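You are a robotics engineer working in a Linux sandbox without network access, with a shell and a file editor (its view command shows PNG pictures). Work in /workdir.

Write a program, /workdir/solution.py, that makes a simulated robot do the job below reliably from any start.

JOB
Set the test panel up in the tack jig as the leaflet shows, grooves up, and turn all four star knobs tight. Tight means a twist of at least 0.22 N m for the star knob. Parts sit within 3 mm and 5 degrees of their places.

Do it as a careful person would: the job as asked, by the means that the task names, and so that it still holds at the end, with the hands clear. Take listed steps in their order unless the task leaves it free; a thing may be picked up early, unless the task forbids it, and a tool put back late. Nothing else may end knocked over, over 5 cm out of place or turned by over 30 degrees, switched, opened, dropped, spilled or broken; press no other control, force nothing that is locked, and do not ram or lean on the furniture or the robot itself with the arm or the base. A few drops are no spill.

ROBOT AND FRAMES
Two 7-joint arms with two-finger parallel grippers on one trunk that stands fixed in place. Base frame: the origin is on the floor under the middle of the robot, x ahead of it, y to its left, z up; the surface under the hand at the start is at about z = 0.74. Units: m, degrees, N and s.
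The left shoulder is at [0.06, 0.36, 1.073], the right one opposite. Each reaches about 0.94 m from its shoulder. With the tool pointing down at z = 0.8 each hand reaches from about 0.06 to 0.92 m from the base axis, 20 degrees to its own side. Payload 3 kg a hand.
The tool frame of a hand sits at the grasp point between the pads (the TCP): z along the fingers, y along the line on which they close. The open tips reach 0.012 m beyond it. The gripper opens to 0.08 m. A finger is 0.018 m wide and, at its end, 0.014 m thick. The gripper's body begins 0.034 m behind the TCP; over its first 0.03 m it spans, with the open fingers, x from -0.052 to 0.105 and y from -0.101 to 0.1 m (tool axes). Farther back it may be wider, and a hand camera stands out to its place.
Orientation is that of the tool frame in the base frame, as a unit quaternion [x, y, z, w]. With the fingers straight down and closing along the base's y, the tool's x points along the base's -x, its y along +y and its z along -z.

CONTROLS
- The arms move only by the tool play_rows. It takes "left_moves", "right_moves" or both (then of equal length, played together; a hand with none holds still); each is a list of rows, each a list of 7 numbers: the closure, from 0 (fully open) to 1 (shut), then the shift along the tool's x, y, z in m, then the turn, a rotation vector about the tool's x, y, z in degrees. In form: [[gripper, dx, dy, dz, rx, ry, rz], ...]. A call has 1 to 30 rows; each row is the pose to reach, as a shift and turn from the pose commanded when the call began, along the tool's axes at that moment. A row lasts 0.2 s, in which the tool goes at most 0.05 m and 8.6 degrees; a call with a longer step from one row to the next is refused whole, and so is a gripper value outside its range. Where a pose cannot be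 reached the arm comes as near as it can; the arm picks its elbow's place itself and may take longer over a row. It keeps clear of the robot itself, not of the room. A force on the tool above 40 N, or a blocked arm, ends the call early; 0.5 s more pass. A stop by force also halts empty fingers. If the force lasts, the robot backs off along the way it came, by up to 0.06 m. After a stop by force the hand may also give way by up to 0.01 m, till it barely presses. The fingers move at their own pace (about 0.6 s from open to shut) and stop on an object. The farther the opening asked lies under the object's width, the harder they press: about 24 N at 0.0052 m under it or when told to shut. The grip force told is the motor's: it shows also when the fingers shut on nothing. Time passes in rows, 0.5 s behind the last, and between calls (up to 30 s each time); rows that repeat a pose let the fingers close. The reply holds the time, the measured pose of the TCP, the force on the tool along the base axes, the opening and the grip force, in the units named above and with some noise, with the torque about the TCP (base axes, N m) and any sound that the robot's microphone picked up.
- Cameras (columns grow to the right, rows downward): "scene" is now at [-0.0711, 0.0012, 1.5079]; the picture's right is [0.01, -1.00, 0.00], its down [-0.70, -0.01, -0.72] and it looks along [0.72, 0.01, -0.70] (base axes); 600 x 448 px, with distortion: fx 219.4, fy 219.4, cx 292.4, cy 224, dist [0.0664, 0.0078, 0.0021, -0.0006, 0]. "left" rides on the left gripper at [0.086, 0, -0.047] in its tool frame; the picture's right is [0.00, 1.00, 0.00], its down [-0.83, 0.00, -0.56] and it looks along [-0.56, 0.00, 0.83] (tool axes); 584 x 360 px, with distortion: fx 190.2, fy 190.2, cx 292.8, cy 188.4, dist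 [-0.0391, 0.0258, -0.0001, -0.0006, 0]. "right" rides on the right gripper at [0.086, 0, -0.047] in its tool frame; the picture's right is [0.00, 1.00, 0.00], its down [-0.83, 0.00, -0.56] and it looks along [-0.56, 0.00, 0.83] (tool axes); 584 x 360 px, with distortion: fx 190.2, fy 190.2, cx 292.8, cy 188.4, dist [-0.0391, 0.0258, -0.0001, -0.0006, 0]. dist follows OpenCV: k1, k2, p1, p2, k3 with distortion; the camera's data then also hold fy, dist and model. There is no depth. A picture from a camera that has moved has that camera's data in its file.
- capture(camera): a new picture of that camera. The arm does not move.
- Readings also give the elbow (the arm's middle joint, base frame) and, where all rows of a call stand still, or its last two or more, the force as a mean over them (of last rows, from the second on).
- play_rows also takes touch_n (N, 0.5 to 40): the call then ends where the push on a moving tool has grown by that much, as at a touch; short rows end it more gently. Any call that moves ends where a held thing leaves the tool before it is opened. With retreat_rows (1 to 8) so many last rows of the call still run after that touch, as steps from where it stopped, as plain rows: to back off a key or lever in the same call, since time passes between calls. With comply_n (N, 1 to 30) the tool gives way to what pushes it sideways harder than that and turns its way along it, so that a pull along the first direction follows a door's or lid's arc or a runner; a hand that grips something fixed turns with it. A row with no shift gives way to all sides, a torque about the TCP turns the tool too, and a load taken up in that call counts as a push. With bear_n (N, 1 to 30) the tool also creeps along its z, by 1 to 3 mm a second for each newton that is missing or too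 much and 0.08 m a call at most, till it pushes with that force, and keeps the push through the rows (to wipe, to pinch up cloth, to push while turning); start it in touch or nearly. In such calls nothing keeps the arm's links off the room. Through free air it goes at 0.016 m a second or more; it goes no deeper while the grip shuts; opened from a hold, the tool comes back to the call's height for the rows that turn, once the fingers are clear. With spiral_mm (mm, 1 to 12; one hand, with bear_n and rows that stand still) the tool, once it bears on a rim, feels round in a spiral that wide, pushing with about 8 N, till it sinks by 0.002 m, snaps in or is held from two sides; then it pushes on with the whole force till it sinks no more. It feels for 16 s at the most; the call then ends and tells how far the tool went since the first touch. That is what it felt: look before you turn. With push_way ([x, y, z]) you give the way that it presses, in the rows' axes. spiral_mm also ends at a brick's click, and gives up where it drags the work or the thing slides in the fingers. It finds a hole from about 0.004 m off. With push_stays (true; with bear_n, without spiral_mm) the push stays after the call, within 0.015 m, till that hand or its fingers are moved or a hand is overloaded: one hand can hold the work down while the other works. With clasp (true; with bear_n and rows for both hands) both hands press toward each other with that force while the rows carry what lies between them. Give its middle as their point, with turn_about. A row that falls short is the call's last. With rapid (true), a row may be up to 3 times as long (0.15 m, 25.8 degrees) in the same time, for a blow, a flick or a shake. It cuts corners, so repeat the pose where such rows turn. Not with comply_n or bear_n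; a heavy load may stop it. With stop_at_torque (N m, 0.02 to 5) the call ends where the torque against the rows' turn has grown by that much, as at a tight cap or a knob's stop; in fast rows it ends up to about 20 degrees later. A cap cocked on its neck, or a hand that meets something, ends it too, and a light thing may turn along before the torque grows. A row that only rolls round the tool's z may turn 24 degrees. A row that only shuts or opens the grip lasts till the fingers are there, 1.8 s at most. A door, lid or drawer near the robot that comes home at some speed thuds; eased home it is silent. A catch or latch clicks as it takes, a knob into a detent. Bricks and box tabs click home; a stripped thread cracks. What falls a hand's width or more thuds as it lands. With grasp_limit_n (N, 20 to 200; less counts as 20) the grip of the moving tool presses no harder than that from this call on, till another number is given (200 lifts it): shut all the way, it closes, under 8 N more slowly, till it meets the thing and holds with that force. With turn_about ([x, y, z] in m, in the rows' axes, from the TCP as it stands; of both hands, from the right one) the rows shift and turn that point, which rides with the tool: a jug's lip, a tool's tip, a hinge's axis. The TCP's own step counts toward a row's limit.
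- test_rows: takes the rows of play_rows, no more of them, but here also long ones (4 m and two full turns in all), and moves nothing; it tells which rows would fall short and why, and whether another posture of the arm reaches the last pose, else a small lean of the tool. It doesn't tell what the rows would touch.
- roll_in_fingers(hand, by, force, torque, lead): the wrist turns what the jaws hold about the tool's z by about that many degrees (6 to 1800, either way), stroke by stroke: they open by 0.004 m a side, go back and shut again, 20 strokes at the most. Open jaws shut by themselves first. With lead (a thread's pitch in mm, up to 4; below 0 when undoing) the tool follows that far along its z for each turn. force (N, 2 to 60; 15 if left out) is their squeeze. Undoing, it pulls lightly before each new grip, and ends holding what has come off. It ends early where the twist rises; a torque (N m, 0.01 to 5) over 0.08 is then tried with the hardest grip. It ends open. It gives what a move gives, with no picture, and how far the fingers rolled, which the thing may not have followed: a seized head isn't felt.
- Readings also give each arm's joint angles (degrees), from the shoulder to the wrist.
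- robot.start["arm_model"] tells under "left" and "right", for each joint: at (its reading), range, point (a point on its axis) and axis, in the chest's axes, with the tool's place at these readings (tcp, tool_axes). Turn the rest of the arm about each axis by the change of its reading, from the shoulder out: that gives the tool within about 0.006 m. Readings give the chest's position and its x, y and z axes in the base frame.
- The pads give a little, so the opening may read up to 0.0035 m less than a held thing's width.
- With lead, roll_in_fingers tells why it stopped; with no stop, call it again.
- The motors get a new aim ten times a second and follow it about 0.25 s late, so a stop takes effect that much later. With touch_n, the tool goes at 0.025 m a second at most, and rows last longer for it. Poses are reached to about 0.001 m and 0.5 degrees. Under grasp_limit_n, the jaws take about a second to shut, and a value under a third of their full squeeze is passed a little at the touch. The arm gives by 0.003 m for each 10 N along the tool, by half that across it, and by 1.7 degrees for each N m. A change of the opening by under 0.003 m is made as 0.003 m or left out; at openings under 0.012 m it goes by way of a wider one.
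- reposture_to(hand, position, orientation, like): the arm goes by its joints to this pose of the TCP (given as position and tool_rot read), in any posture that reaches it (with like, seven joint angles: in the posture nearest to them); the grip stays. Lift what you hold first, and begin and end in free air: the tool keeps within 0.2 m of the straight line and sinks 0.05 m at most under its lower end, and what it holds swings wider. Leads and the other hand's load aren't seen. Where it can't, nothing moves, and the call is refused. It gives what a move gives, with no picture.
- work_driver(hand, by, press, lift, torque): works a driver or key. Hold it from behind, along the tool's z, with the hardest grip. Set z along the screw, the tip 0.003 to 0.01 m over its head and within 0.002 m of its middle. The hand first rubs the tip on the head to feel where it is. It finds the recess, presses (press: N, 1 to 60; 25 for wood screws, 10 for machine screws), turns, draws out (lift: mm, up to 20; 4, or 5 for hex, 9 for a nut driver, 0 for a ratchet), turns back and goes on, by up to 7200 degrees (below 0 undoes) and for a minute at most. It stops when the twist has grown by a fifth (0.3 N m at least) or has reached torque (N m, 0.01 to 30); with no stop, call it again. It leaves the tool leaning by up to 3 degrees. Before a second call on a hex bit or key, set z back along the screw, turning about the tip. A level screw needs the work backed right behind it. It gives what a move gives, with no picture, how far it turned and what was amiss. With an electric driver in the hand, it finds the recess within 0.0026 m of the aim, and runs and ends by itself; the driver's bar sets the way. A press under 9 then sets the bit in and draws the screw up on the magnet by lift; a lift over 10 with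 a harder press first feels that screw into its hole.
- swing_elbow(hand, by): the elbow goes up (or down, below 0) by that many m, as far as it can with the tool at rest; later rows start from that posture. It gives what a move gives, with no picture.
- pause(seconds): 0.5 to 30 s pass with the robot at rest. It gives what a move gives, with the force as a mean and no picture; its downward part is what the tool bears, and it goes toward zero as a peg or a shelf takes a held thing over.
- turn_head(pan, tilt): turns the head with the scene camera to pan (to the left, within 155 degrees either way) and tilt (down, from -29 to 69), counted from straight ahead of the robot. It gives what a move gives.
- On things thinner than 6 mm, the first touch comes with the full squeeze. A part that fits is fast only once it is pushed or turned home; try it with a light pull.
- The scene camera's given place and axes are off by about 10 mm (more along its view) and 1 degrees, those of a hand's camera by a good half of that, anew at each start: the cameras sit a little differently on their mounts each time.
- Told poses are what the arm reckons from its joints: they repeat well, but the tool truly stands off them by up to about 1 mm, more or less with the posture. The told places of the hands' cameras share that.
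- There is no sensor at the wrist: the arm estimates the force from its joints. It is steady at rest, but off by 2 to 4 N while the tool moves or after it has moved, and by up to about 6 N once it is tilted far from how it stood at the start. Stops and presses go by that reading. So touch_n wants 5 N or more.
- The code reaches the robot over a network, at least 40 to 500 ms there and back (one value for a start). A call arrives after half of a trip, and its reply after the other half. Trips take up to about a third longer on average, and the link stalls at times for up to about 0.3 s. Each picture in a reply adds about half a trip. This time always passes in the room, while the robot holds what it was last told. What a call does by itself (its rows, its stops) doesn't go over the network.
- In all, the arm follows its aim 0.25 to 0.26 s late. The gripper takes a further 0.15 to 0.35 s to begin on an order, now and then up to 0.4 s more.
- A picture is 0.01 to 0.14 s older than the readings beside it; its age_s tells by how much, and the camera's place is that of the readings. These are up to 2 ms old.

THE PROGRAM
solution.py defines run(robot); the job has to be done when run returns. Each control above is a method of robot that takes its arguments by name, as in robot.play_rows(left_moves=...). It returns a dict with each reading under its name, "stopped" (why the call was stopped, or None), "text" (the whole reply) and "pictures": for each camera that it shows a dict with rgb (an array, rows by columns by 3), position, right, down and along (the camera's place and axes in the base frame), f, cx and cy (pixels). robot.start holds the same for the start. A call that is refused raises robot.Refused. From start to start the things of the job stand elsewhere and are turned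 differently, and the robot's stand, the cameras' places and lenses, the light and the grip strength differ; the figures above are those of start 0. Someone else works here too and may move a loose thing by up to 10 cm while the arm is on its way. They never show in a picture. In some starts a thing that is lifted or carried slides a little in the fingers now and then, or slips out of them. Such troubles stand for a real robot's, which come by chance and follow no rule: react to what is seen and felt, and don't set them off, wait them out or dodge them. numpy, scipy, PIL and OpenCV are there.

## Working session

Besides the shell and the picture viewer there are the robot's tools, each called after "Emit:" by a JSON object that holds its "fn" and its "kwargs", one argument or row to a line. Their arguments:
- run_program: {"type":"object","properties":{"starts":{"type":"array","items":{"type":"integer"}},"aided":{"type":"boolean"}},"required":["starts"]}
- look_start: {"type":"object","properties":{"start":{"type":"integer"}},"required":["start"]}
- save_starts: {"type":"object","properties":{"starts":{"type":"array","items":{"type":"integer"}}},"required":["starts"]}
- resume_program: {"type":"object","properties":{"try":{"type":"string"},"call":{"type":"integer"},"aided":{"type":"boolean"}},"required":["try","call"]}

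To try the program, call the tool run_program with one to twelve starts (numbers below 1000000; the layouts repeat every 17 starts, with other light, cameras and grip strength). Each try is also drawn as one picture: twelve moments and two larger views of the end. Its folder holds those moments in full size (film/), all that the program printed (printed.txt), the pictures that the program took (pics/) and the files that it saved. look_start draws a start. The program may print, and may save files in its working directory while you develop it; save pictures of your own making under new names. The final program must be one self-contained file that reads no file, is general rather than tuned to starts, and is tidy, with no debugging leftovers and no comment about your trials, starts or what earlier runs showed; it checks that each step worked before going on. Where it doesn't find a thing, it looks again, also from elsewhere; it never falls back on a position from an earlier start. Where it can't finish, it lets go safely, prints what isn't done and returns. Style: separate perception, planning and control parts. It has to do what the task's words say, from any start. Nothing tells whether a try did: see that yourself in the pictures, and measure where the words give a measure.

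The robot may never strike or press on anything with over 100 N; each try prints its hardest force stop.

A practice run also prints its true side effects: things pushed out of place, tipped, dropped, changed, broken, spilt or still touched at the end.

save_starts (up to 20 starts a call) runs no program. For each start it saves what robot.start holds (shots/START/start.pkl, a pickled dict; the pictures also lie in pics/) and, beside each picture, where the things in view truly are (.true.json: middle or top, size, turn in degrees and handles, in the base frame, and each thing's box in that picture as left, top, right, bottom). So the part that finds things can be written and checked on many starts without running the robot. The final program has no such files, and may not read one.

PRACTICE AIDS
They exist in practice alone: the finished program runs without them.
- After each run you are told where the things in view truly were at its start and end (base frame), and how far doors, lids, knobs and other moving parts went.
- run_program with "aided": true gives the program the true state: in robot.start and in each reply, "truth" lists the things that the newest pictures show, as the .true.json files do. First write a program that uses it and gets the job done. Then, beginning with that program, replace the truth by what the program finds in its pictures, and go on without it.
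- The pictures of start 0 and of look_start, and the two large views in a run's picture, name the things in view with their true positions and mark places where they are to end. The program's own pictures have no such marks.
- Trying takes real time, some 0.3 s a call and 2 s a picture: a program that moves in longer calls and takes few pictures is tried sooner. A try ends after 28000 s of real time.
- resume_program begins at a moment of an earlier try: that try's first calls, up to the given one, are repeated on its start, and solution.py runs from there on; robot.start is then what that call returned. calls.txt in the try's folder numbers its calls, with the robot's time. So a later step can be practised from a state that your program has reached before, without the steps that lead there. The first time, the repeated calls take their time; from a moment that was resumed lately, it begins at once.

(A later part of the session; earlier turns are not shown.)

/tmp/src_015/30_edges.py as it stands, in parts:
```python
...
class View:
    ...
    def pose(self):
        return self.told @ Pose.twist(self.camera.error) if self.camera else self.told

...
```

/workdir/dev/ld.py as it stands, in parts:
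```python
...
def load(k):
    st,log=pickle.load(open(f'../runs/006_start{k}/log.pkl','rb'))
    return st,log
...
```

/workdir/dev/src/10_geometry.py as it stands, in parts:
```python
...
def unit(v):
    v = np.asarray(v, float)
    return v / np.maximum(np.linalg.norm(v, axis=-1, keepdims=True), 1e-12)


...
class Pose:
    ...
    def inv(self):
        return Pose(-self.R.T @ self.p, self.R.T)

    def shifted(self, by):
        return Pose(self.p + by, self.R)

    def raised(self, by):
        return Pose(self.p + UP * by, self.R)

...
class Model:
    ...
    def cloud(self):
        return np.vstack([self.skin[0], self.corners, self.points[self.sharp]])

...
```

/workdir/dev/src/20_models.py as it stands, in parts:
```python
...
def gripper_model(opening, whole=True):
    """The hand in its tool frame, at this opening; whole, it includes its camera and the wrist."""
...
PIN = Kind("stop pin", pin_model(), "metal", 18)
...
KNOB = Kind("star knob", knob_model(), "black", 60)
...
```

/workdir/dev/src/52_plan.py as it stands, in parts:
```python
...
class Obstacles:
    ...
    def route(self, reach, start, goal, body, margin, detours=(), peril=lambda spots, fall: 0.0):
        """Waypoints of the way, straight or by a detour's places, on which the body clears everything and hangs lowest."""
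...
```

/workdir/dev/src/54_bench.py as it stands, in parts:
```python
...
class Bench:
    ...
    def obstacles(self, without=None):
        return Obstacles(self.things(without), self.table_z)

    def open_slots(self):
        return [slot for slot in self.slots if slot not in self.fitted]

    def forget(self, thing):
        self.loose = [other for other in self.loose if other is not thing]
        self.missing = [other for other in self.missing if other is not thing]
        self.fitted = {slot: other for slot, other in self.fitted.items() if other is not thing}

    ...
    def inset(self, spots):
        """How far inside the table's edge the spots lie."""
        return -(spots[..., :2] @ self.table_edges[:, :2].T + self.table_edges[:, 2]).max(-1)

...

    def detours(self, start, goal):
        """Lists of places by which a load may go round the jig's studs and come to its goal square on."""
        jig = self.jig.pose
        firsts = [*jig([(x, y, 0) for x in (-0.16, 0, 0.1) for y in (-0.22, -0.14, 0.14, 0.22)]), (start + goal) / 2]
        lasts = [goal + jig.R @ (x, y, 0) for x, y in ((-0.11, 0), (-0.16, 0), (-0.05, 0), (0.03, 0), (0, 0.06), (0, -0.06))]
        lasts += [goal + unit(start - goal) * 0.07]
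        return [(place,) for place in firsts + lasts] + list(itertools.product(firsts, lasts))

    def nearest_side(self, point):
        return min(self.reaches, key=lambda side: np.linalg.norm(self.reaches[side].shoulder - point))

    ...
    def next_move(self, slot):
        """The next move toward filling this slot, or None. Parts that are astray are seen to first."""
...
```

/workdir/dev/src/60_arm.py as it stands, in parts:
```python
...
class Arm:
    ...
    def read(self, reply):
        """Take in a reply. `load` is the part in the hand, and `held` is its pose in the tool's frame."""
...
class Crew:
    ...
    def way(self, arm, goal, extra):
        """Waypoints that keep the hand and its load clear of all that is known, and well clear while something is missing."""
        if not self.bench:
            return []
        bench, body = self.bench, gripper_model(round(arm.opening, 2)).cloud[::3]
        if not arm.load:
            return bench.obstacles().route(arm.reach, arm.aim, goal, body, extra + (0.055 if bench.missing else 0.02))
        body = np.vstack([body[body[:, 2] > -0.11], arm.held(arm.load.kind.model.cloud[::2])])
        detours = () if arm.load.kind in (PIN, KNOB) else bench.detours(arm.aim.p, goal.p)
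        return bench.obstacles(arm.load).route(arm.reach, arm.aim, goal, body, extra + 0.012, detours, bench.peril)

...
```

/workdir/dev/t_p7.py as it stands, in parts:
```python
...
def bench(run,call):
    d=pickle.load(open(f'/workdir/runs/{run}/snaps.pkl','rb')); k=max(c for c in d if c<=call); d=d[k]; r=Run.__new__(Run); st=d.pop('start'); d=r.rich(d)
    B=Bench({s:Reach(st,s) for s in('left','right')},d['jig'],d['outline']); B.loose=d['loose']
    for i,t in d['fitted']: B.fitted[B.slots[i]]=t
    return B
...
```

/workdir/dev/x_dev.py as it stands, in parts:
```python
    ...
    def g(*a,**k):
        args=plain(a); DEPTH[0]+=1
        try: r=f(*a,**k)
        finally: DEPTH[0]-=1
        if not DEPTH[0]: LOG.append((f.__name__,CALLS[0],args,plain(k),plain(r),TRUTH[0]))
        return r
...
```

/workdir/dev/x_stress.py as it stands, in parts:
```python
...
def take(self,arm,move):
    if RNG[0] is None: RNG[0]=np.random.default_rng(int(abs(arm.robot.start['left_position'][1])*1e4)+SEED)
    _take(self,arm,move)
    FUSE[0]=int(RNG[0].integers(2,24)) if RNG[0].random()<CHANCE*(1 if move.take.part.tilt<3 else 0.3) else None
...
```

View /workdir/v/m.png

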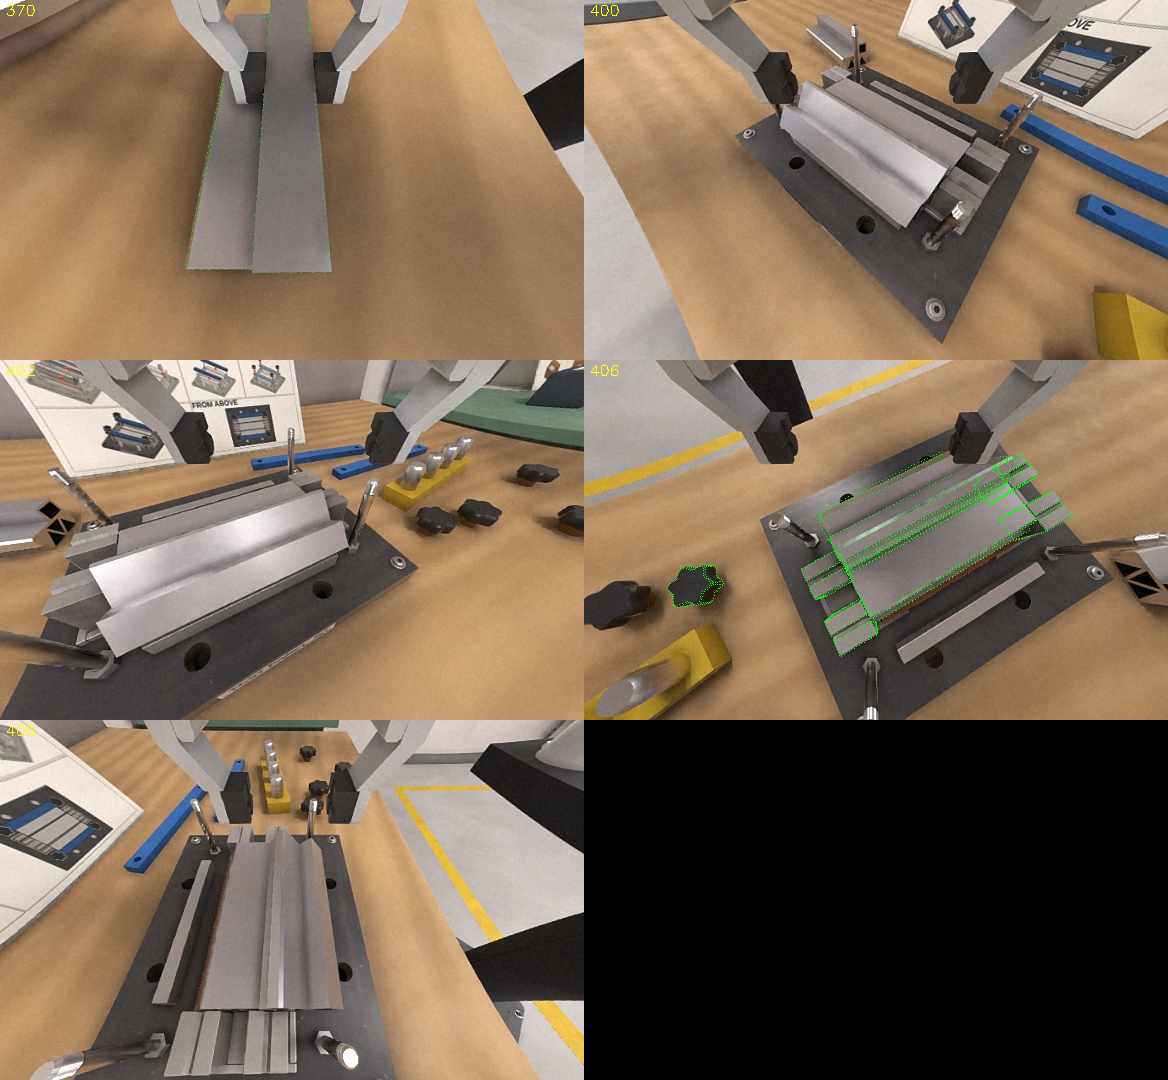

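```bash
cd /workdir/dev; cat src/45_search.py; cat src/47_held.py
```

```text
# ======================================================================
# Perception: a part that may lie any way
# ======================================================================

DIRECTIONS = 8


def edge_maps(view):
    """For each of some directions across an edge: per pixel, from 0 to 1, whether such an edge runs through it."""
    image = 20 * np.sqrt(view.smooth + 20)
    gx, gy = (cv2.Sobel(image, cv2.CV_32F, *order) / 8 for order in ((1, 0), (0, 1)))
    strengths, crests = [], []
    for angle in np.arange(DIRECTIONS) * np.pi / DIRECTIONS:
        cos, sin = float(np.cos(angle)), float(np.sin(angle))
        x, y = np.meshgrid(np.arange(-3, 4), np.arange(-3, 4))
        along = np.exp(-((x * cos + y * sin) / 0.6) ** 2 - ((y * cos - x * sin) / 2.2) ** 2)
        change = cv2.filter2D(gx * cos + gy * sin, -1, along / along.sum())
        grey = change.mean(2)
        strength = np.sqrt(grey ** 2 + 4 * ((change - grey[..., None]) ** 2).mean(2))
        beside = [cv2.warpAffine(strength, np.array([[1, 0, k * cos], [0, 1, k * sin]]), grey.shape[::-1]) for k in (1, -1, 3, -3)]
        crests.append(np.where(strength >= np.maximum(*beside[:2]), strength - np.minimum(*beside[2:]), 0))
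        strengths.append(strength)
    strengths = np.array(strengths)
    return (ramp(np.array(crests), 1.2, 6.0) * ramp(strengths / (strengths.max(0) + 1e-6), 0.7, 0.9)).astype(np.float32)


def widened(image, width):
    """Each value also counts nearby, fading out at about twice this many pixels."""
    result = grown = image
    for step in range(1, int(2 * width) + 1):
        grown = cv2.dilate(grown, cv2.getStructuringElement(cv2.MORPH_CROSS if step % 2 else cv2.MORPH_RECT, (3, 3)))
        result = np.maximum(result, grown * np.float32(np.exp(-0.5 * (step / width) ** 2)))
    return result


class Evidence:
    """What one picture shows of a kind of part, beyond the known things."""

    def __init__(self, view, kind, known, table_z):
        self.view, self.kind, self.eye = view, kind, view.pose
        h, w = view.rgb.shape[:2]
        pixels = np.stack(np.meshgrid(np.arange(0, w, 2), np.arange(0, h, 2)), -1) + 0.5
        ways = unit(view.lens.rays(pixels)) @ self.eye.R.T
        ranges = [(table_z - self.eye.p[2]) / np.minimum(ways[:, 2], -1e-3)]
        ranges += [thing.kind.model.ranges(thing.pose, self.eye.p, ways) for thing in known]
        alike = np.array([False] + [TINTS[thing.kind.colour] == TINTS[kind.colour] for thing in known])[np.argmin(ranges, axis=0)]
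        alike = cv2.resize(cv2.dilate(alike.reshape(pixels.shape[:2]).astype(np.float32), np.ones((3, 3))), (w, h))
        depth = cv2.resize(np.min(ranges, axis=0).reshape(pixels.shape[:2]).astype(np.float32), (w, h))
        self.depth = np.where(view.clear > 0.5, depth + 0.004, 0)
        self.fill = np.array([np.minimum(view.colours[kind.colour] - 0.5, 0.5 - 0.5 * alike), 2 * view.colours["brass"] - 0.7])
        self.explained = np.zeros((DIRECTIONS, h, w), np.float32)
        for thing in known:
            model = thing.kind.model
            _, spot, _ = self.trace(model.points[model.sharp][None], model.tangents[model.sharp][None], thing.pose.R[None], thing.pose.p[None])
            for shift in (-1, 0, 1):
                self.explained[(spot[0] + shift) % DIRECTIONS, spot[1], spot[2]] = 1
        self.explained = np.array([cv2.dilate(layer, cv2.getStructuringElement(cv2.MORPH_ELLIPSE, (7, 7))) for layer in self.explained])
        self.edges = edge_maps(view) * (1 - self.explained) * view.clear
        self.merits = {}

    def merit(self, width):
        """Per direction and pixel: what an edge of the part earns there, if it may be this many pixels off."""
        if width not in self.merits:
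            near = np.array([widened(layer, width) for layer in self.edges])
            chance = np.array([cv2.GaussianBlur(layer, (0, 0), 4 + 2 * width) for layer in near])
            self.merits[width] = near - 0.7 * chance - 0.2 * (1 - self.explained)
        return self.merits[width]

    def sees(self, points):
        """Which points, given in the camera's axes, are in plain sight, and their rows and columns."""
        u, v = np.moveaxis(np.rint(self.view.lens.project(points)).astype(np.int32), -1, 0)
        h, w = self.depth.shape
        u, v = np.clip(u, 0, w - 1), np.clip(v, 0, h - 1)
        seen = (points[..., 2] > 0.03) & ((points * points).sum(-1) < self.depth[v, u] ** 2)
        return seen, v[seen], u[seen]

    def trace(self, points, tangents, R, p):
        """For edge points at many poses: whose each visible one is, its direction and pixel, and its pixels per metre."""
        turns = (self.eye.R.T @ R).transpose(0, 2, 1)
        points, tangents = points @ turns + ((p - self.eye.p) @ self.eye.R)[:, None], tangents @ turns
        seen, rows, columns = self.sees(points)
        points, tangents = points[seen], tangents[seen]
        along = (tangents[:, :2] - points[:, :2] * (tangents[:, 2:] / points[:, 2:])) / points[:, 2:]
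        direction = np.rint(np.arctan2(along[:, 0], -along[:, 1]) * DIRECTIONS / np.pi).astype(int) % DIRECTIONS
        return np.nonzero(seen)[0], (direction, rows, columns), np.minimum(np.hypot(*along.T), 7) * self.view.lens.f[0]

    def support(self, R, p, width, count):
        """For many poses: the pixels of edge that speak for the part there, less those against, and the most there could be."""
        model = self.kind.model
        samples, lengths = model.aspects
        aspect = (np.einsum("nij,ni->nj", R, self.eye.p - p - R @ self.kind.middle) @ BEARINGS.T).argmax(1)
        index = samples[aspect, :count]
        owner, spot, size = self.trace(model.points[index], model.tangents[index], R, p)
        size *= lengths[aspect][owner] / count
        merit, most = np.bincount(owner, self.merit(width)[spot] * size, len(p)), np.bincount(owner, size, len(p))
        pick = np.linspace(0, len(model.skin[0]) - 1, count).astype(int)
        points, normals = (values[pick] for values in model.skin)
        on_top = R[:, 2] @ normals.T > (0.5 if self.kind.colour == "metal" else -0.5)
        owner, index = np.nonzero(on_top & model.skin_aspects[aspect][:, pick])
        seen, rows, columns = self.sees((np.einsum("nij,nj->ni", R[owner], points[index]) + p[owner] - self.eye.p) @ self.eye.R)
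        on_hub = (points[index[seen], 2] < 0.0119) & (self.kind is KNOB)
        fill = np.bincount(owner[seen], self.fill[on_hub.astype(int), rows, columns], len(p)) / (np.bincount(owner[seen], minlength=len(p)) + 1)
        return merit + 0.3 * fill * most, most

    def novelty(self, points):
        """How much that isn't explained shows about each point, and whether it is in sight."""
        edges = cv2.GaussianBlur(self.edges.max(0), (0, 0), 8)
        image = ramp(edges, 0.0, 0.12) + cv2.GaussianBlur(2 * np.maximum(self.fill[0], 0), (0, 0), 3)
        seen, rows, columns = self.sees((points - self.eye.p) @ self.eye.R)
        values = np.zeros(len(points))
        values[seen] = image[rows, columns]
        return values, seen


TINTS = {"metal": "grey", "dark": "grey", "black": "grey", "blue": "blue", "copper": "copper", "yellow": "yellow"}


class Terrain:
    """The height of the table and the known things on it."""

    CELL = 0.002

    def __init__(self, things, table_z):
        self.heights = np.full((750, 1000), table_z, np.float32)
        for thing in things:
            points = thing.pose(thing.kind.model.cloud)
            np.maximum.at(self.heights, self.cell(points), points[:, 2])
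        self.heights = cv2.erode(cv2.dilate(self.heights, np.ones((3, 3))), np.ones((4, 4)))

    def cell(self, points):
        return (np.clip(points[..., 0] / self.CELL, 0, 749).astype(int), np.clip((points[..., 1] + 1) / self.CELL, 0, 999).astype(int))

    def settle(self, kind, R, middles):
        """The positions at which the part touches down when it is let down in these orientations at these places."""
        cloud = kind.model.cloud
        cloud = np.vstack([cloud[:: len(cloud) // 150 + 1], kind.model.corners[:: len(kind.model.corners) // 50 + 1]])
        p = middles - R @ kind.middle
        points = cloud @ R.transpose(0, 2, 1) + p[:, None]
        return p + UP * (self.heights[self.cell(points)] - points[..., 2]).max(1)[:, None]


def total_support(evidences, R, p, width, count):
    merit = np.zeros(len(p))
    for start in range(0, len(p), 4000):
        part = slice(start, start + 4000)
        merit[part] = sum(evidence.support(R[part], p[part], width, count)[0] for evidence in evidences)
    return merit


def best_apart(kind, R, p, merit, count, size):
    """The indices of the best poses, with just one of those that nearly fill the same space."""
    axes = R[:, :, 1 if kind.is_long else 2] * kind.model.radius
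    keys = np.floor(np.column_stack([p + R @ kind.middle, axes]) / size).astype(int)
    order = np.argsort(-merit)[:count * 30]
    return order[np.sort(np.unique(keys[order], axis=0, return_index=True)[1])][:count]


def rough_poses(kind, evidences, terrain, area):
    """Scatter the part over the places where the pictures show something new, and breed the poses that fit best."""
    rng = np.random.default_rng(0)
    spots = np.column_stack([area, terrain.heights[terrain.cell(area)]])
    interest = np.zeros(len(spots))
    for height in (0.012, 0.025, 0.04) if kind.is_long else (0.012, 0.025):
        values, seen = np.sum([evidence.novelty(spots + UP * height) for evidence in evidences], axis=0)
        interest = np.maximum(interest, values / (seen + 0.7))
    chances = interest ** 5 + 1e-9
    count = 40000
    middles = spots[rng.choice(len(spots), count, p=chances / chances.sum())] + rng.normal(0, 0.003, (count, 3))
    rests = np.array([rest.R for rest in kind.rests])[rng.integers(len(kind.rests), size=count)]
    tilts = rng.normal(0, (0.15 if kind.is_long else 0.35, 0.35, 0), (count, 3)) * (rng.random((count, 1)) < 0.4)
    R = (Rotation.from_rotvec(UP * rng.uniform(0, 2 * np.pi, (count, 1))) * Rotation.from_rotvec(tilts)).as_matrix() @ rests
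    p = np.vstack([terrain.settle(kind, R[i:i + 4000], middles[i:i + 4000]) for i in range(0, count, 4000)])
    merit = total_support(evidences, R, p, 4, 32)
    for width, points, keep, size in ((4, 48, 300, 0.006), (4, 48, 200, 0.004), (2.5, 64, 120, 0.003), (2.5, 64, 80, 0.002),
                                      (1.5, 96, 50, 0.0015), (1.5, 96, 30, 0.001), (1.5, 160, 20, 0.0007)):
        best = np.repeat(best_apart(kind, R, p, merit, keep, 3 * size + 0.006), 6000 // keep // (points // 48))
        R, p = jiggled(kind, R[best], p[best], size * np.append(False, best[1:] == best[:-1]), terrain, rng)
        merit = total_support(evidences, R, p, width, points)
    return [Pose(p[i], R[i]) for i in best_apart(kind, R, p, merit, 4, 0.015)]


def jiggled(kind, R, p, sizes, terrain, rng):
    """The poses shifted and turned at random, so that the part's ends move by about these sizes, and set down again."""
    extent = np.ptp(kind.model.corners, axis=0) / 2
    sizes = sizes[:, None] * (rng.random((len(p), 6)) < 0.5) * rng.normal(size=(len(p), 6))
    middles = p + R @ kind.middle + np.einsum("nij,nj->ni", R, sizes[:, :3] * (1, 3 if kind.is_long else 1, 1))
    R = R @ Rotation.from_rotvec(sizes[:, 3:] / np.sqrt(extent @ extent - extent ** 2)).as_matrix()
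    return R, terrain.settle(kind, R, middles)


def fit_freely(kind, pose, views, others, reaches=(4, 3, 2, 2)):
    """Shift and turn a part in every way till its edges meet those in the pictures."""
    x, middle = np.zeros(6), Pose(kind.middle)

    def moved(v):
        return pose @ middle @ Pose.twist(v) @ middle.inv()

    for reach in reaches:
        sets = [EdgeSet(view, kind.model, moved(x), others).search(reach) for view in views]
        x, _ = robust_fit(lambda v: np.concatenate([e.misfit(moved(v)) for e in sets]),
                          np.concatenate([e.weight for e in sets]), x, [0.004] * 3 + [0.1] * 3, max(reach / 4, 0.5), 2)
    return moved(x)


def squared_up(kind, pose, terrain):
    """The pose put right if the part nearly lies flat on something, in one of its rests."""
    level, corners = kind.levelled(pose), kind.model.corners
    gaps = np.unique(terrain.heights[terrain.cell(pose(kind.model.cloud))]) - level(corners)[:, 2].min()
    level = level.raised(gaps[np.abs(gaps).argmin()])
    return level if level.angle_to(pose) < 14 and np.linalg.norm(level(corners) - pose(corners), axis=1).max() < 0.0045 else pose


def groove_contrast(pose, views, others):
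    """How much more than a plain face a backing bar at this pose shows lengthwise streaks where its groove would be."""
    grid = np.stack(np.meshgrid(np.arange(-5, 5.1, 0.5), np.arange(-65, 66, 5), [15]), -1)[:, :, 0]
    points, contrasts = pose(grid * MM), []
    for view in views:
        to_eye = view.pose.p - points[:, 10]
        seen = view.shows(points.reshape(-1, 3), others).reshape(grid.shape[:2]).all(1)
        seen &= (unit(to_eye) @ pose.R[:, 2] > 0.3) & (np.linalg.norm(to_eye, axis=1) < 0.25)
        if seen.sum() > 5:
            red = np.log(view.sample(view.project(points[seen]))[..., 0] + 4)
            contrasts.append(np.abs(np.median(red[:, 4:] + red[:, :-4] - 2 * red[:, 2:-2], axis=0)).max() - 0.035)
    return max(contrasts, default=0.0)


def right_way_up(kind, pose, views, others):
    """A bar's outline is the same upside down: a clamp bar then counts as upright, and a backing bar is told by its groove."""
    both = pose, pose.turned(pose.R[:, 1], 180, pose(kind.middle))
    if kind is BACKING:
        return max(both, key=lambda pose: groove_contrast(pose, views, others) + 0.003 * pose.R[2, 2])
    return min(both, key=lambda pose: pose.tilt) if kind is CLAMP else pose


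def find_lying(kind, views, known, table_z, area, hints=()):
    """The likeliest pose of a part over these spots, however it lies; the hints are poses that it may well be at."""
    evidences = [Evidence(view, kind, known, table_z) for view in views]
    terrain, middle = Terrain(known, table_z), Pose(kind.middle)
    others = [thing.body for thing in known]
    poses = rough_poses(kind, evidences, terrain, area)
    for axis, angle in (((0, 1, 0), 90), ((0, 1, 0), 180), ((0, 1, 0), 270), ((1, 0, 0), 180), (UP, 90), (UP, 180)):
        poses.append(poses[0] @ middle @ Pose(R=turn(axis, angle)) @ middle.inv())
    poses = [fit_freely(kind, pose, views, others) for pose in (*poses, *hints)]
    R, p = np.array([pose.R for pose in poses]), np.array([pose.p for pose in poses])
    merit, most = np.sum([evidence.support(R, p, 1.0, 160) for evidence in evidences], axis=0)
    best = merit.argmax()
    found = Thing(kind, right_way_up(kind, poses[best], views, others), merit[best] / (most[best] + 100))
    found.pose = next((hint for hint in hints if found.distance_to(hint) < 0.003), None) or squared_up(kind, found.pose, terrain)
    return found


def identify(kind, views, known, table_z, area, hints):
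    """The likeliest part of this kind over these spots; it scores higher if the search for upright parts finds the same."""
    top = TopView(views, area.min(0) - kind.half.max(), area.max(0) + kind.half.max())
    standing = find_parts(top, table_z, {kind: 1}, known)
    if kind is PIN:
        standing = [pin for pin in standing if any(other.kind is RACK and overlap(other, pin) for other in known)]
    found = find_lying(kind, views, known, table_z, area, [thing.pose for thing in standing] + hints)
    found.score += 0.08 * any(found.distance_to(thing.pose) < 0.003 for thing in standing)
    return found


def perched(kind, place, views, others):
    """The pose of a backing bar at its place if an end has caught on the low frame there, which takes several views to tell."""
    if kind is not BACKING or len(views) < 2:
        return None
    pose = fit_freely(kind, place, views, others, (6, 4, 3, 2, 2))
    return pose if (pose(kind.model.corners) - place(kind.model.corners))[:, 2].max() > 0.003 else None


def find_seated(kind, views, others, places):
    """A part that plainly sits at or on one of these places in the jig, or None. Only a plank can sit level some way off it."""
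    fits = [(best_fit((kind,), place, views, others), place) for place in places if is_in_sight(Thing(kind, place), views, others)]
    fits = [Thing(kind, perched(kind, place, views, others) or fit.pose, fit.score) for fit, place in fits
            if fit.score > 0.45 and fit.distance_to(place) < (0.02 if kind in (MIDDLE, SILL) else 0.0035)]
    return max(fits, key=lambda fit: fit.score, default=None)
# ======================================================================
# Perception: a part between the pads (its pose is in the tool's frame)
# ======================================================================

LEAST_SLIDE = 0.002


def slide_ways(view):
    """In the tool's frame: the way down along the pads, the way across them and the level way along them."""
    down = unit((-UP @ view.tool.R) * (1, 0, 1))
    return np.array([down, (0, 1, 0), np.cross(down, (0, 1, 0))])


def side_edges(model, facing_upper, facing_lower):
    return top_edges(model, facing_upper, facing_lower) & (np.abs(model.tangents[:, 1]) >= 0.9)


def end_edges(model, facing_upper, facing_lower):
    return top_edges(model, facing_upper, facing_lower) & (np.abs(model.tangents[:, 1]) < 0.9)


def held_edges(kind, pose, view, others, reach):
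    """The edges found along the sides and at the end of a long part's top; copper's end shows best by its colour."""
    sides, end = (EdgeSet(view, kind.model, pose, others, choose) for choose in (side_edges, end_edges))
    return sides.search(reach, floor=2.0), end.search_colour(reach, kind.colour) if kind is BACKING else end.search(reach, floor=2.0)


def end_shows(thing, view, others):
    """Whether the end of a long part is where it should be, as far as the picture takes it in."""
    _, end = held_edges(thing.kind, thing.pose, view, others, 7)
    return len(end.index) < 4 or end.weight.mean() > 0.65


def fit_held(kind, held, view, others, slide, along, swing):
    """Slide and swing a long part from this guess till its edges meet those in the picture: (merit, pose, slide)."""
    ways, start, x = slide_ways(view), np.array([slide * MM, 0, along * MM, np.radians(swing), 0]), np.zeros(5)

    def moved(v):
        v = v + start
        return Pose(v[:3] @ ways, Rotation.from_rotvec(v[3] * ways[1] + v[4] * ways[0]).as_matrix()) @ held

    spread = (0.0015 if slide else 0.0005, 0.0008, 0.003, 0.05 if swing else 0.003, 0.008)
    for reach in (6, 4, 3, 2):
        sets = held_edges(kind, view.tool @ moved(x), view, others, reach)
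        x, _ = robust_fit(lambda v: np.concatenate([e.misfit(view.tool @ moved(v)) for e in sets]),
                          0.3 * np.concatenate([e.weight for e in sets]), x, spread, max(reach / 4, 0.5), 2)
    sides, end = (e.weight @ np.exp(-0.5 * (e.offset / 0.8) ** 2) / (len(e.index) + 1)
                  for e in held_edges(kind, view.tool @ moved(x), view, others, 2.5))
    merit = 0.7 * sides + 0.3 * end - 0.06 * (slide != 0) - 0.08 * (swing != 0) - 0.015 * abs(x[2] / MM + along)
    return merit, moved(x), x[0] + start[0]


def find_held(kind, held, view, known, table_z):
    """The pose of a part that may have slid down between the pads; a slide smaller than one picture can tell is left out."""
    ways = slide_ways(view)
    if kind.is_long and (view.tool @ held).tilt < 20:
        starts = [(0, along, 0) for along in (0, -2, 2)] + [(slide, 0, 0) for slide in (3, 6, 9, 12)]
        starts += [(slide, 0, swing) for slide in (0, 4) for swing in (-6, 6)]
        others = [thing.body for thing in known]
        merit, seen, slide = max((fit_held(kind, held, view, others, *start) for start in starts), key=lambda fit: fit[0])
        note('  slide', M(slide), round(merit, 2))
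    else:
        moves = MM * np.array(list(itertools.product(np.arange(-2, 14, 0.5), (-0.8, -0.4, 0, 0.4, 0.8), [0])))
        R = np.tile(view.tool.R @ held.R, (len(moves), 1, 1))
        merit, most = Evidence(view, kind, known, table_z).support(R, view.tool(held.p + moves @ ways), 1.5, 96)
        slide = moves[(merit / (most.mean() + 1) - 5 * np.minimum(np.abs(moves).sum(1), 0.008)).argmax(), 0]
        note('  slide', M(slide))
        seen = held.shifted(ways[0] * slide)
    return seen.shifted(-ways[0] * slide * (slide < LEAST_SLIDE))
```

```bash
cd /workdir/dev; cat src/50_reach.py; cat t_r3.py; cat t_p7.py; cat x_exp.py; cat x_dev.py | head -80
```

```text
# ======================================================================
# Planning: what an arm can reach
# ======================================================================

MAX_OPENING = 0.08
POINTING_DOWN = np.diag([-1.0, 1.0, -1.0])


def reading_pose(reply, side):
    return Pose(reply[side + "_position"], Rotation.from_quat(reply[side + "_tool_rot"]).as_matrix())


def hand_pose(position, yaw=0.0, lean=0.0):
    """The tool pointing down, turned about the vertical, then leant about its closing line toward its camera."""
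    return Pose(position, turn(UP, yaw) @ turn((0, 1, 0), -lean) @ POINTING_DOWN)


class Reach:
    """The limits of one arm: how far its wrist gets from its shoulder, and how far its hand turns and bends."""

    UPPER_ARM, FOREARM, FOREARM_SKEW = 0.3266, 0.3928, 12.1
    LEAST_SPARE, LEAST_DIP = 0.006, -0.05
    WRIST_BEHIND_TOOL, WRIST_OFF_AXIS = 0.207, 0.088
    ROLL_RANGE = (-200.0, 114.0)

    def __init__(self, start, side):
        self.shoulder = np.array(start["chest position"]) + start["arm_model"][side]["point"][0]
        self.sign = 1 if side == "left" else -1
        self.failed = []

    def wrist(self, pose):
        """From the shoulder to the middle of the wrist."""
        axis = pose.R[:, 2]
        offset = pose.p - self.WRIST_BEHIND_TOOL * axis - self.shoulder
        return offset - self.WRIST_OFF_AXIS * unit(offset - axis * (offset @ axis))

    def spare(self, pose):
        """Metres by which the arm is short of its full stretch."""
        return self.UPPER_ARM + self.FOREARM - float(np.linalg.norm(self.wrist(pose)))

    def dip(self, pose):
        """The sine of the angle by which the tool points below the forearm's line; above it the wrist would flip over."""
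        wrist = self.wrist(pose)
        length = np.linalg.norm(wrist)
        corner = np.arccos(np.clip((length ** 2 + self.FOREARM ** 2 - self.UPPER_ARM ** 2) / (2 * length * self.FOREARM), -1, 1))
        slope = np.arcsin(wrist[2] / length) - corner - np.radians(self.FOREARM_SKEW)
        return float(pose.R[:, 2] @ (unit(wrist * (1, 1, 0)) * np.sin(slope) - UP * np.cos(slope)))

    def roll(self, pose):
        """About what the last joint reads at this pose, with the elbow up."""
        x, y, _ = (unit(self.wrist(pose)) - 0.5 * UP) @ pose.R
        centre = np.mean(self.ROLL_RANGE)
        return centre + wrap(-self.sign * np.degrees(np.arctan2(y, -x)) - centre)

    def split(self, pose):
        """The tool's orientation as a swing away from straight down and a yaw within the wrist's range."""
        axis = np.cross(-UP, pose.R[:, 2])
        swing = unit(axis) * np.arctan2(np.linalg.norm(axis), -pose.R[2, 2])
        yaw = Pose(R=Rotation.from_rotvec(-swing).as_matrix() @ pose.R @ POINTING_DOWN).yaw
        x, y, _ = self.wrist(pose)
        about = self.sign * self.roll(pose) + np.degrees(np.arctan2(y, x))
        return swing, about + wrap(yaw - about)

    def allows(self, pose):
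        low, high = self.ROLL_RANGE
        return self.spare(pose) > self.LEAST_SPARE and low < self.roll(pose) < high and self.dip(pose) > self.LEAST_DIP

    def effort(self, pose):
        """A cost for standing at this pose: near the stretch, near the wrist's limits, or near where a move has failed."""
        roll, leaning = self.roll(pose) - np.mean(self.ROLL_RANGE), 1 - pose.R[2, 2] ** 2
        offsets = [max(np.linalg.norm(pose.p - other.p) / 0.03, pose.angle_to(other) / 6) for other in self.failed]
        return (ramp(self.spare(pose), 0.035, 0.006) ** 2 + (0.3 + 2 * leaning) * (roll / 150) ** 4
                + ramp(self.dip(pose), 0.25, self.LEAST_DIP) + ramp(np.array(offsets), 2.5, 0.5).sum())

    def drawn_in(self, pose, spare):
        """The pose, moved level toward the shoulder till the arm has this much to spare."""
        way = unit((self.shoulder - pose.p) * (1, 1, 0))
        for _ in range(4):
            pose = pose.shifted(way * max(spare - self.spare(pose), 0))
        return pose

    def bearing(self, point):
        return float(np.degrees(np.arctan2(*(point - self.shoulder)[1::-1])))

    def blend(self, start, goal, shares):
        """Poses at these shares of the straight way, with the hand turning the way its wrist allows."""
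        (swing_a, yaw_a), (swing_b, yaw_b) = self.split(start), self.split(goal)
        return [Pose(start.p + (goal.p - start.p) * t,
                     Rotation.from_rotvec(swing_a + (swing_b - swing_a) * t).as_matrix()
                     @ turn(UP, yaw_a + (yaw_b - yaw_a) * t) @ POINTING_DOWN) for t in shares]

    def turning(self, start, goal):
        (swing_a, yaw_a), (swing_b, yaw_b) = self.split(start), self.split(goal)
        return abs(yaw_b - yaw_a) + np.degrees(np.linalg.norm(swing_b - swing_a))

    def between(self, start, goal, step=0.04):
        """The rows of the straight way, easing in and out."""
        length = max(np.linalg.norm(goal.p - start.p) / step, self.turning(start, goal) / 7.5)
        count = int(np.ceil(length)) + 2 if length > 1 else 1
        pace = np.minimum(np.minimum(np.arange(1, count + 1), np.arange(count, 0, -1)) / 3, 1)
        return self.blend(start, goal, np.cumsum(pace) / pace.sum())
# dry run of whole jobs: the true least clearance of load and hand on each carry
from t_p7 import *
from multiprocessing import Pool
class A: pass
def job(run):
    B=bench(run,45); C=Crew.__new__(Crew); C.bench=B; out=[]
    while B.open_slots():
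        slot=B.open_slots()[0]; m=B.next_move(slot)
        if isinstance(m,Transfer):
            a=A(); a.reach=B.reaches[m.side]; a.opening=m.grip.width; a.load=m.thing; a.held=m.grip.tool.inv(); a.aim=m.take.tool.raised(0.02)
            if m.slot:
                early=(B.jig.pose.inv()@m.leave.part).p[2]-slot.place.p[2]; goal=m.leave.tool.raised(slot.entry-early+0.008+0.04*(slot.kind is PIN))
            else: goal=m.leave.tool.raised(0.012)
            w=C.way(a,goal,0); rows=[]; s=a.aim; ob=B.obstacles(m.thing)
            for g in w: rows+=a.reach.between(s,g,0.01); s=g
            rows=[r for r in rows if np.linalg.norm((r.p-a.aim.p)[:2])>0.004]
            c=min(m.thing.kind.model.distance((r@a.held).inv()(ob.near(r.p,0.15))).min(initial=1) for r in rows)
            h=min(ob.clearance(r,a.opening) for r in rows)
            f=np.array([(r@a.held)(m.thing.kind.model.corners)[:,2].min()-B.table_z for r in rows])
            out.append((round(c*1000),round(h*1000),run[-2:],str(slot)[4:],bool(m.slot),len(w),round(f.mean()*1000),round(min(a.reach.spare(r) for r in rows)*1000),round(min(B.inset(r.p) for r in rows)*1000)))
        if isinstance(m,Drag): m.thing.pose=m.thing.pose.shifted(m.shifts[-1])
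        elif m.slot: B.forget(m.thing); m.thing.pose=B.jig.pose@slot.place; B.fitted[slot]=m.thing
        else: m.thing.pose=m.leave.part
    return out
if __name__=='__main__':
    with Pool(2) as p: R=sum(p.map(job,[os.path.basename(d) for d in sorted(glob.glob('/workdir/runs/'+sys.argv[1]))],1),[])
    print(len(R))
    for k in (0,1,7,8): print(*sorted(R,key=lambda r:r[k])[:4],sep='\n'); print()
    print('stops',max(r[5] for r in R),'mean fall',np.mean([r[6] for r in R]))
# far long parts: how far out can they be fetched
from t_p2 import *
def bench(run,call):
    d=pickle.load(open(f'/workdir/runs/{run}/snaps.pkl','rb')); k=max(c for c in d if c<=call); d=d[k]; r=Run.__new__(Run); st=d.pop('start'); d=r.rich(d)
    B=Bench({s:Reach(st,s) for s in('left','right')},d['jig'],d['outline']); B.loose=d['loose']
    for i,t in d['fitted']: B.fitted[B.slots[i]]=t
    return B
if __name__=='__main__':
  for k in (SILL,CLAMP): print(len(presses(k)))
  for x,y,yaw in ((.948,.333,0),(.96,.333,0),(.97,.333,0),(.975,.36,0),(.96,.25,15),(.96,.42,-15),(.95,.33,180),(.97,.33,180)):
    B=bench('022_start42',204); t=[t for t in B.loose if t.kind is SILL][0]; t.pose=Pose.flat(x,y,t.pose.p[2],yaw); print('--',x,y,yaw)
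    for i in range(5):
        slot=B.open_slots()[0]; t0=time.time(); m=B.next_move(slot)
        print(describe(slot,m), M(m.press.tool.p) if isinstance(m,Drag) else '', f'{time.time()-t0:.0f}s')
        if not isinstance(m,Drag): break
        m.thing.pose=m.thing.pose.shifted(m.shifts[-1])
  for x,y,yaw in ((.93,-.2,0),(.94,-.2,0),(.95,-.25,10),(.96,-.33,0),(.92,-.13,0),(.93,-.42,-10)):
    B=bench('022_start40',300); ts=[t for t in B.loose if t.kind is CLAMP]; t=max(ts,key=lambda t:t.pose.p[0]); t.pose=Pose.flat(x,y,t.pose.p[2],yaw); print('--',x,y,yaw,len(ts),B.open_slots()[0])
    for i in range(5):
        slot=B.open_slots()[0]; t0=time.time(); m=B.next_move(slot)
        print(describe(slot,m), M(m.press.tool.p) if isinstance(m,Drag) else '', f'{time.time()-t0:.0f}s')
        if not isinstance(m,Drag): break
        m.thing.pose=m.thing.pose.shifted(m.shifts[-1])
def body(robot):
    name,call,count=open('/workdir/dev/exp.txt').read().split()
    J=restore(robot,f'/workdir/runs/{name}/snaps.pkl',int(call))
    B=J.scout.bench; B.slots[:]=B.slots[:int(count)]
    J.fill_slots(B,Handler(J.crew,J.scout))
run=harness(body)
# ---- development harness
import pickle,time,traceback,os
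KINDS={k.name:k for k in (BACKING,TAB,MIDDLE,SILL,PIN,CLAMP,KNOB,RACK,JIG)}
LOG=[]; VIEWS=[]; LINES=[]; CALLS=[0]; TRUTH=[None]
def plain(x):
    if isinstance(x,Pose): return ('Pose',x.p.copy(),x.R.copy())
    if isinstance(x,Kind): return ('Kind',x.name)
    if isinstance(x,Model): return ('Model',[k.name for k in KINDS.values() if k.model is x][0])
    if isinstance(x,Thing): return ('Thing',x.kind.name,plain(x.pose),x.score,x.sure)
    if isinstance(x,View): return ('View',x.number)
    if isinstance(x,(list,tuple)): return [plain(y) for y in x]
    if isinstance(x,dict): return {(k.name if hasattr(k,'name') else k):plain(v) for k,v in x.items()}
    if isinstance(x,(int,float,str,np.ndarray,np.generic,type(None))): return x
    return None
def rich(x):
    if isinstance(x,tuple):
        if x[0]=='Pose': return Pose(x[1],x[2])
        if x[0]=='Kind': return KINDS[x[1]]
        if x[0]=='Thing': return Thing(KINDS[x[1]],rich(x[2]),*x[3:])
    if isinstance(x,list): return [rich(y) for y in x]
    if isinstance(x,dict): return {k:rich(v) for k,v in x.items()}
    return x
def note(*a):
    LINES.append(f'[{CALLS[0]}] '+' '.join(str(x) for x in a)); open('notes.txt','a').write(LINES[-1]+'\n')
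def M(v): return np.round(np.asarray(v)*1000,1).tolist()
def D(pose): return f"{M(pose.p)} {np.round(Rotation.from_matrix(pose.R).as_rotvec(degrees=True),1).tolist()}"
_init=View.__init__
def _view_init(self,picture,camera=None,opening=0.08):
    _init(self,picture,camera,opening); self.number=len(VIEWS); VIEWS.append((dict(picture),camera,opening,CALLS[0]))
View.__init__=_view_init
DEPTH=[0]
def traced(f):
    def g(*a,**k):
        args=plain(a); DEPTH[0]+=1
        try: r=f(*a,**k)
        finally: DEPTH[0]-=1
        if not DEPTH[0]: LOG.append((f.__name__,CALLS[0],args,plain(k),plain(r),TRUTH[0]))
        return r
    return g
for _n in ('fit_upright','find_held','fit_jig','find_parts','calibrate','refit','identify','end_shows','best_fit'):
    if _n in globals(): globals()[_n]=traced(globals()[_n])
class Spy:
    def __init__(s,r): s.r=r; s.start=r.start; s.Refused=r.Refused
    def __getattr__(s,n):
        def call(**k):
            CALLS[0]+=1; rep=getattr(s.r,n)(**k)
            if rep.get('truth'): TRUTH[0]=rep['truth']
            if n=='test_rows': open('trace.txt','a').write(f'[{CALLS[0]}] test {rep.get("text")}\n')
            elif n!='capture':
                sd='left' if 'left_moves' in k or k.get('hand')=='left' else 'right'
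                o={a:b for a,b in k.items() if 'moves' not in a}
                snd=[l for l in rep.get('text','').split('\n') if 'ound' in l or 'heard' in l]
                open('trace.txt','a').write(f"[{CALLS[0]}] t={rep['time_s']} {n} {sd} n={len(k.get(sd+'_moves',[]))} {o} p={M(rep[sd+'_position'])} F={rep[sd+'_force']} T={rep[sd+'_torque']} open={rep[sd+'_opening']} grip={rep[sd+'_grip_force']} j={[round(x) for x in rep[sd+'_joint angles']]} stop={rep.get('stopped')} {snd}\n")
            if 'time_s' in rep: CLOCK[0]=rep['time_s']
            return rep
        return call
def truth_near(kind,pose):
    best=None
    for t in TRUTH[0] or []:
        if t['name']==kind.name:
            d=np.array(t['centre'])-pose(kind.middle)
            if best is None or np.linalg.norm(d)<np.linalg.norm(best[0]): best=(d,t)
    return f"true {M(best[0])} yaw {wrap(best[1]['yaw']+90-pose.yaw,min(kind.period,180)):.1f} tilt {best[1]['tilt']}" if best else ''
def snapshot(J):
    B=J.scout.bench; C=J.crew
    d=plain(dict(cams={s:(a.camera.told,a.camera.error,a.camera.table_tone) for s,a in C.arms.items()},jig_for=J.scout.jig_for,jig=B.jig.pose,loose=B.loose,missing=B.missing,
        fitted=[(B.slots.index(s),t) for s,t in B.fitted.items()],busy=list(C.busy),outline=B.outline,easy={s:list(a.easy_posture) for s,a in C.arms.items()},failed={s:a.reach.failed for s,a in C.arms.items()}))
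    d['start']={k:C.arms['left'].robot.start[k] for k in('chest position','arm_model')}
    SNAPS[CALLS[0]]=d; pickle.dump(SNAPS,open('snaps.pkl','wb'))
SNAPS={}; CLOCK=[0]
def restore(robot,path,call):
    d=pickle.load(open(path,'rb'))[call]; CALLS[0]=call
    robot.start={**d.pop('start'),**robot.start}
    d=rich(d); J=Job(robot); C=J.crew
    for s,a in C.arms.items():
        a.camera=HandCamera(d['cams'][s][0]); a.camera.error,a.camera.table_tone=d['cams'][s][1:]; a.easy_posture=d['easy'][s]; a.reach.failed=d['failed'][s]
    J.scout.jig_for=d['jig_for']; C.busy=set(d['busy']); B=C.bench=J.scout.bench=Bench({s:a.reach for s,a in C.arms.items()},d['jig'],d['outline']); B.loose=d['loose']; B.missing=d['missing']
    for i,t in d['fitted']: B.fitted[B.slots[i]]=t
    return J
def lean_of(T): return round(np.degrees(np.arcsin(np.clip(T.R[2,0],-1,1))))
```

```bash
cd /workdir/dev; ls t_*.py; grep -l "identify" t_*.py; cat > t_r4.py <<'EOF'
# dry run: pin and knob carries with and without detours
from t_p7 import *
class A: pass
def way(B,arm,goal,det):
    body=gripper_model(round(arm.opening,2)).cloud[::3]
    body=np.vstack([body[body[:,2]>-0.11],arm.held(arm.load.kind.model.cloud[::2])])
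    return B.obstacles(arm.load).route(arm.reach,arm.aim,goal,body,0.012,B.detours(arm.aim.p,goal.p) if det else (),B.peril)
B=bench(sys.argv[1],45)
while B.open_slots():
    slot=B.open_slots()[0]; m=B.next_move(slot)
    if isinstance(m,Transfer) and m.thing.kind in (PIN,KNOB):
        a=A(); a.reach=B.reaches[m.side]; a.opening=m.grip.width; a.load=m.thing; a.held=m.grip.tool.inv(); a.aim=m.take.tool.raised(0.02)
        if m.slot:
            early=(B.jig.pose.inv()@m.leave.part).p[2]-slot.place.p[2]; goal=m.leave.tool.raised(slot.entry-early+0.008+0.04*(slot.kind is PIN))
        else: goal=m.leave.tool.raised(0.012)
        print(slot,m.side,bool(m.slot))
        for det in (0,1):
            w=way(B,a,goal,det); print('  ',[ (np.round(g.p[:2]*1000).astype(int).tolist()+[round(((g@a.held)(m.thing.kind.model.corners)[:,2].min()-B.table_z)*1000)]) for g in w])
    if isinstance(m,Drag): m.thing.pose=m.thing.pose.shifted(m.shifts[-1])
    elif m.slot: B.forget(m.thing); m.thing.pose=B.jig.pose@slot.place; B.fitted[slot]=m.thing
    else: m.thing.pose=m.leave.part
EOF
python t_r4.py 030_start47 | sed 's/, /,/g'
```

```text
t_c1.py
t_c2.py
t_cal.py
t_cal2.py
t_cal3.py
t_cal4.py
t_col.py
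t_d0.py
t_d1.py
t_d2.py
t_dbg.py
t_drop.py
t_f1.py
t_f2.py
t_f3.py
t_find.py
t_free.py
t_g1.py
t_g2.py
t_g3.py
t_g4.py
t_h0.py
t_h1.py
t_h2.py
t_h3.py
t_h4.py
t_h5.py
t_h6.py
t_h7.py
t_h8.py
t_id.py
t_ins.py
t_k1.py
t_k2.py
t_k3.py
t_m.py
t_map.py
t_mask.py
t_mc.py
t_mc2.py
t_p10.py
t_p2.py
t_p3.py
t_p4.py
t_p5.py
t_p6.py
t_p7.py
t_p8.py
t_p9.py
t_pin.py
t_plan.py
t_r1.py
t_r2.py
t_r3.py
t_roll.py
t_s1.py
t_short.py
t_sit.py
t_slot.py
t_tr.py
t_v.py
t_f1.py
t_g2.py
t_g3.py
t_g4.py
t_id.py
t_slot.py
the far left stop pin right False
   [[762,-151,32],[691,-70,107],[671,-48,107],[668,-45,106],[584,50,12]]
   [[762,-151,32],[722,-155,32],[594,-170,12],[616,-70,38],[631,-2,38],[627,1,38],[584,50,12]]
the far left stop pin left True
   [[585,52,20],[669,67,85],[841,99,85]]
   [[585,52,20],[667,67,85],[841,99,85]]
the near left stop pin right True
   [[767,-202,32],[717,-47,106],[713,-35,107],[670,100,85]]
   [[767,-202,32],[627,-112,31],[594,-90,24],[596,-77,36],[597,-73,37],[606,-4,38],[620,100,24],[624,100,32],[665,100,85],[670,100,85]]
the far right stop pin right True
   [[773,-255,32],[821,-73,106],[832,-31,107],[840,-1,85]]
   [[773,-255,32],[854,-91,32],[847,-46,85],[840,-1,85]]
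the near right stop pin right True
   [[779,-306,32],[695,-71,107],[681,-32,107],[669,0,85]]
   [[779,-306,32],[696,-209,38],[679,-189,38],[594,-90,24],[606,-76,37],[665,-6,85],[669,0,85]]
the far left star knob left True
   [[605,-37,20],[627,-17,53],[661,13,97],[797,133,107],[816,149,107]]
   [[605,-37,20],[595,270,20],[729,197,84],[793,162,107],[816,149,107]]
the near left star knob right True
   [[666,-220,20],[677,-73,107],[693,149,107]]
   [[666,-220,20],[594,-90,20],[639,19,81],[662,73,97],[684,128,107],[693,149,107]]
the far right star knob right True
   [[719,-383,20],[809,-72,107],[815,-51,107]]
   [[719,-383,20],[737,-321,32],[767,-217,32],[809,-72,107],[815,-51,107]]
the near right star knob right True
   [[681,-303,20],[692,-69,107],[693,-51,107]]
   [[681,-303,20],[692,-72,107],[693,-51,107]]
```

```bash
cd /workdir/dev; python - <<'EOF'
p='src/54_bench.py'; s=open(p).read()
a=s.index('    def detours(self, start, goal):'); b=s.index('    def nearest_side(')
s=s[:a]+'''    def detours(self, kind, start, goal):
        """Lists of places by which a load may go round the jig's studs and come to its goal square on.

        A part that rolls when it is dropped is kept well away from the table's edge.
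        """
        jig = self.jig.pose
        front = -0.097 if kind in (PIN, KNOB) else -0.16
        firsts = [*jig([(x, y, 0) for x in (front, 0, 0.1) for y in (-0.22, -0.14, 0.14, 0.22)]), (start + goal) / 2]
        lasts = [goal + jig.R @ (x, y, 0) for x, y in ((-0.11, 0), (-0.16, 0), (-0.05, 0), (0.03, 0), (0, 0.06), (0, -0.06))]
        lasts += [goal + unit(start - goal) * 0.07]
        if kind in (PIN, KNOB):
            lasts = [place for place in (*lasts, jig((front, -0.06, 0)), jig((front, 0.06, 0))) if self.inset(place) > 0.11]
        return [(place,) for place in firsts + lasts] + list(itertools.product(firsts, lasts))

'''+s[b:]
open(p,'w').write(s)
p='src/60_arm.py'; s=open(p).read()
s=s.replace("detours = () if arm.load.kind in (PIN, KNOB) else bench.detours(arm.aim.p, goal.p)","detours = bench.detours(arm.load.kind, arm.aim.p, goal.p)")
open(p,'w').write(s)
EOF
sed -i 's/B.detours(arm.aim.p/B.detours(arm.load.kind,arm.aim.p/' t_r4.py; python t_r4.py 030_start47 | sed 's/, /,/g'; cat t_id.py
```

```text
the far left stop pin right False
   [[762,-151,32],[691,-70,107],[671,-48,107],[668,-45,106],[584,50,12]]
   [[762,-151,32],[657,-90,48],[611,-1,38],[584,50,12]]
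the far left stop pin left True
   [[585,52,20],[669,67,85],[841,99,85]]
   [[585,52,20],[667,67,85],[841,99,85]]
the near left stop pin right True
   [[767,-202,32],[717,-47,106],[713,-35,107],[670,100,85]]
   [[767,-202,32],[664,-98,35],[657,-90,32],[660,-50,67],[662,-12,84],[670,100,85]]
the far right stop pin right True
   [[773,-255,32],[821,-73,106],[832,-31,107],[840,-1,85]]
   [[773,-255,32],[854,-91,32],[847,-46,85],[840,-1,85]]
the near right stop pin right True
   [[779,-306,32],[695,-71,107],[681,-32,107],[669,0,85]]
   [[779,-306,32],[657,-90,32],[663,-47,84],[664,-41,89],[664,-38,91],[669,0,85]]
the far left star knob left True
   [[605,-37,20],[627,-17,53],[661,13,97],[797,133,107],[816,149,107]]
   [[605,-37,20],[626,87,52],[632,122,55],[633,128,55],[647,205,38],[658,270,20],[792,167,107],[816,149,107]]
the near left star knob right True
   [[666,-220,20],[677,-73,107],[693,149,107]]
   [[666,-220,20],[677,-71,107],[693,149,107]]
the far right star knob right True
   [[719,-383,20],[809,-72,107],[815,-51,107]]
   [[719,-383,20],[737,-321,32],[767,-217,32],[809,-72,107],[815,-51,107]]
the near right star knob right True
   [[681,-303,20],[692,-69,107],[693,-51,107]]
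   [[681,-303,20],[692,-72,107],[693,-51,107]]
# re-run logged identify calls and compare with the truth
from rl import *
import sys,time
from multiprocessing import Pool
def err(res,t):
    c=[x for x in t if x['name']==res.kind.name]
    if not c: return None
    x=min(c,key=lambda x:np.linalg.norm(x['centre']-res.centre)); tl=res.pose.tilt
    return round(np.linalg.norm(x['centre']-res.centre)*1e3,1),x['tilt'],round(tl)
def job(name):
    r=Run(name); out=[]
    for i,(n,a,k,res,t) in enumerate(r.calls('identify')):
        if len(sys.argv)>2 and not any(w in a[0].name for w in sys.argv[2:]): continue
        f=identify(*a); e0,e1=err(res,t),err(f,t)
        ok=lambda e:e and e[0]<3.5 and abs(e[1]-e[2])<10
        out.append((name,n,a[0].name,ok(e0),ok(e1),round(res.score,2),round(f.score,2),e0,e1))
    return out
if __name__=='__main__':
    names=[os.path.basename(d) for d in sorted(glob.glob('/workdir/runs/'+sys.argv[1]))]
    with Pool(2) as p: R=sum(p.map(job,names,1),[])
    print(len(R),'ok before',sum(bool(x[3]) for x in R),'now',sum(bool(x[4]) for x in R))
    for x in R:
        if not(x[3] and x[4]) or x[6]<0.22: print(*x)
```

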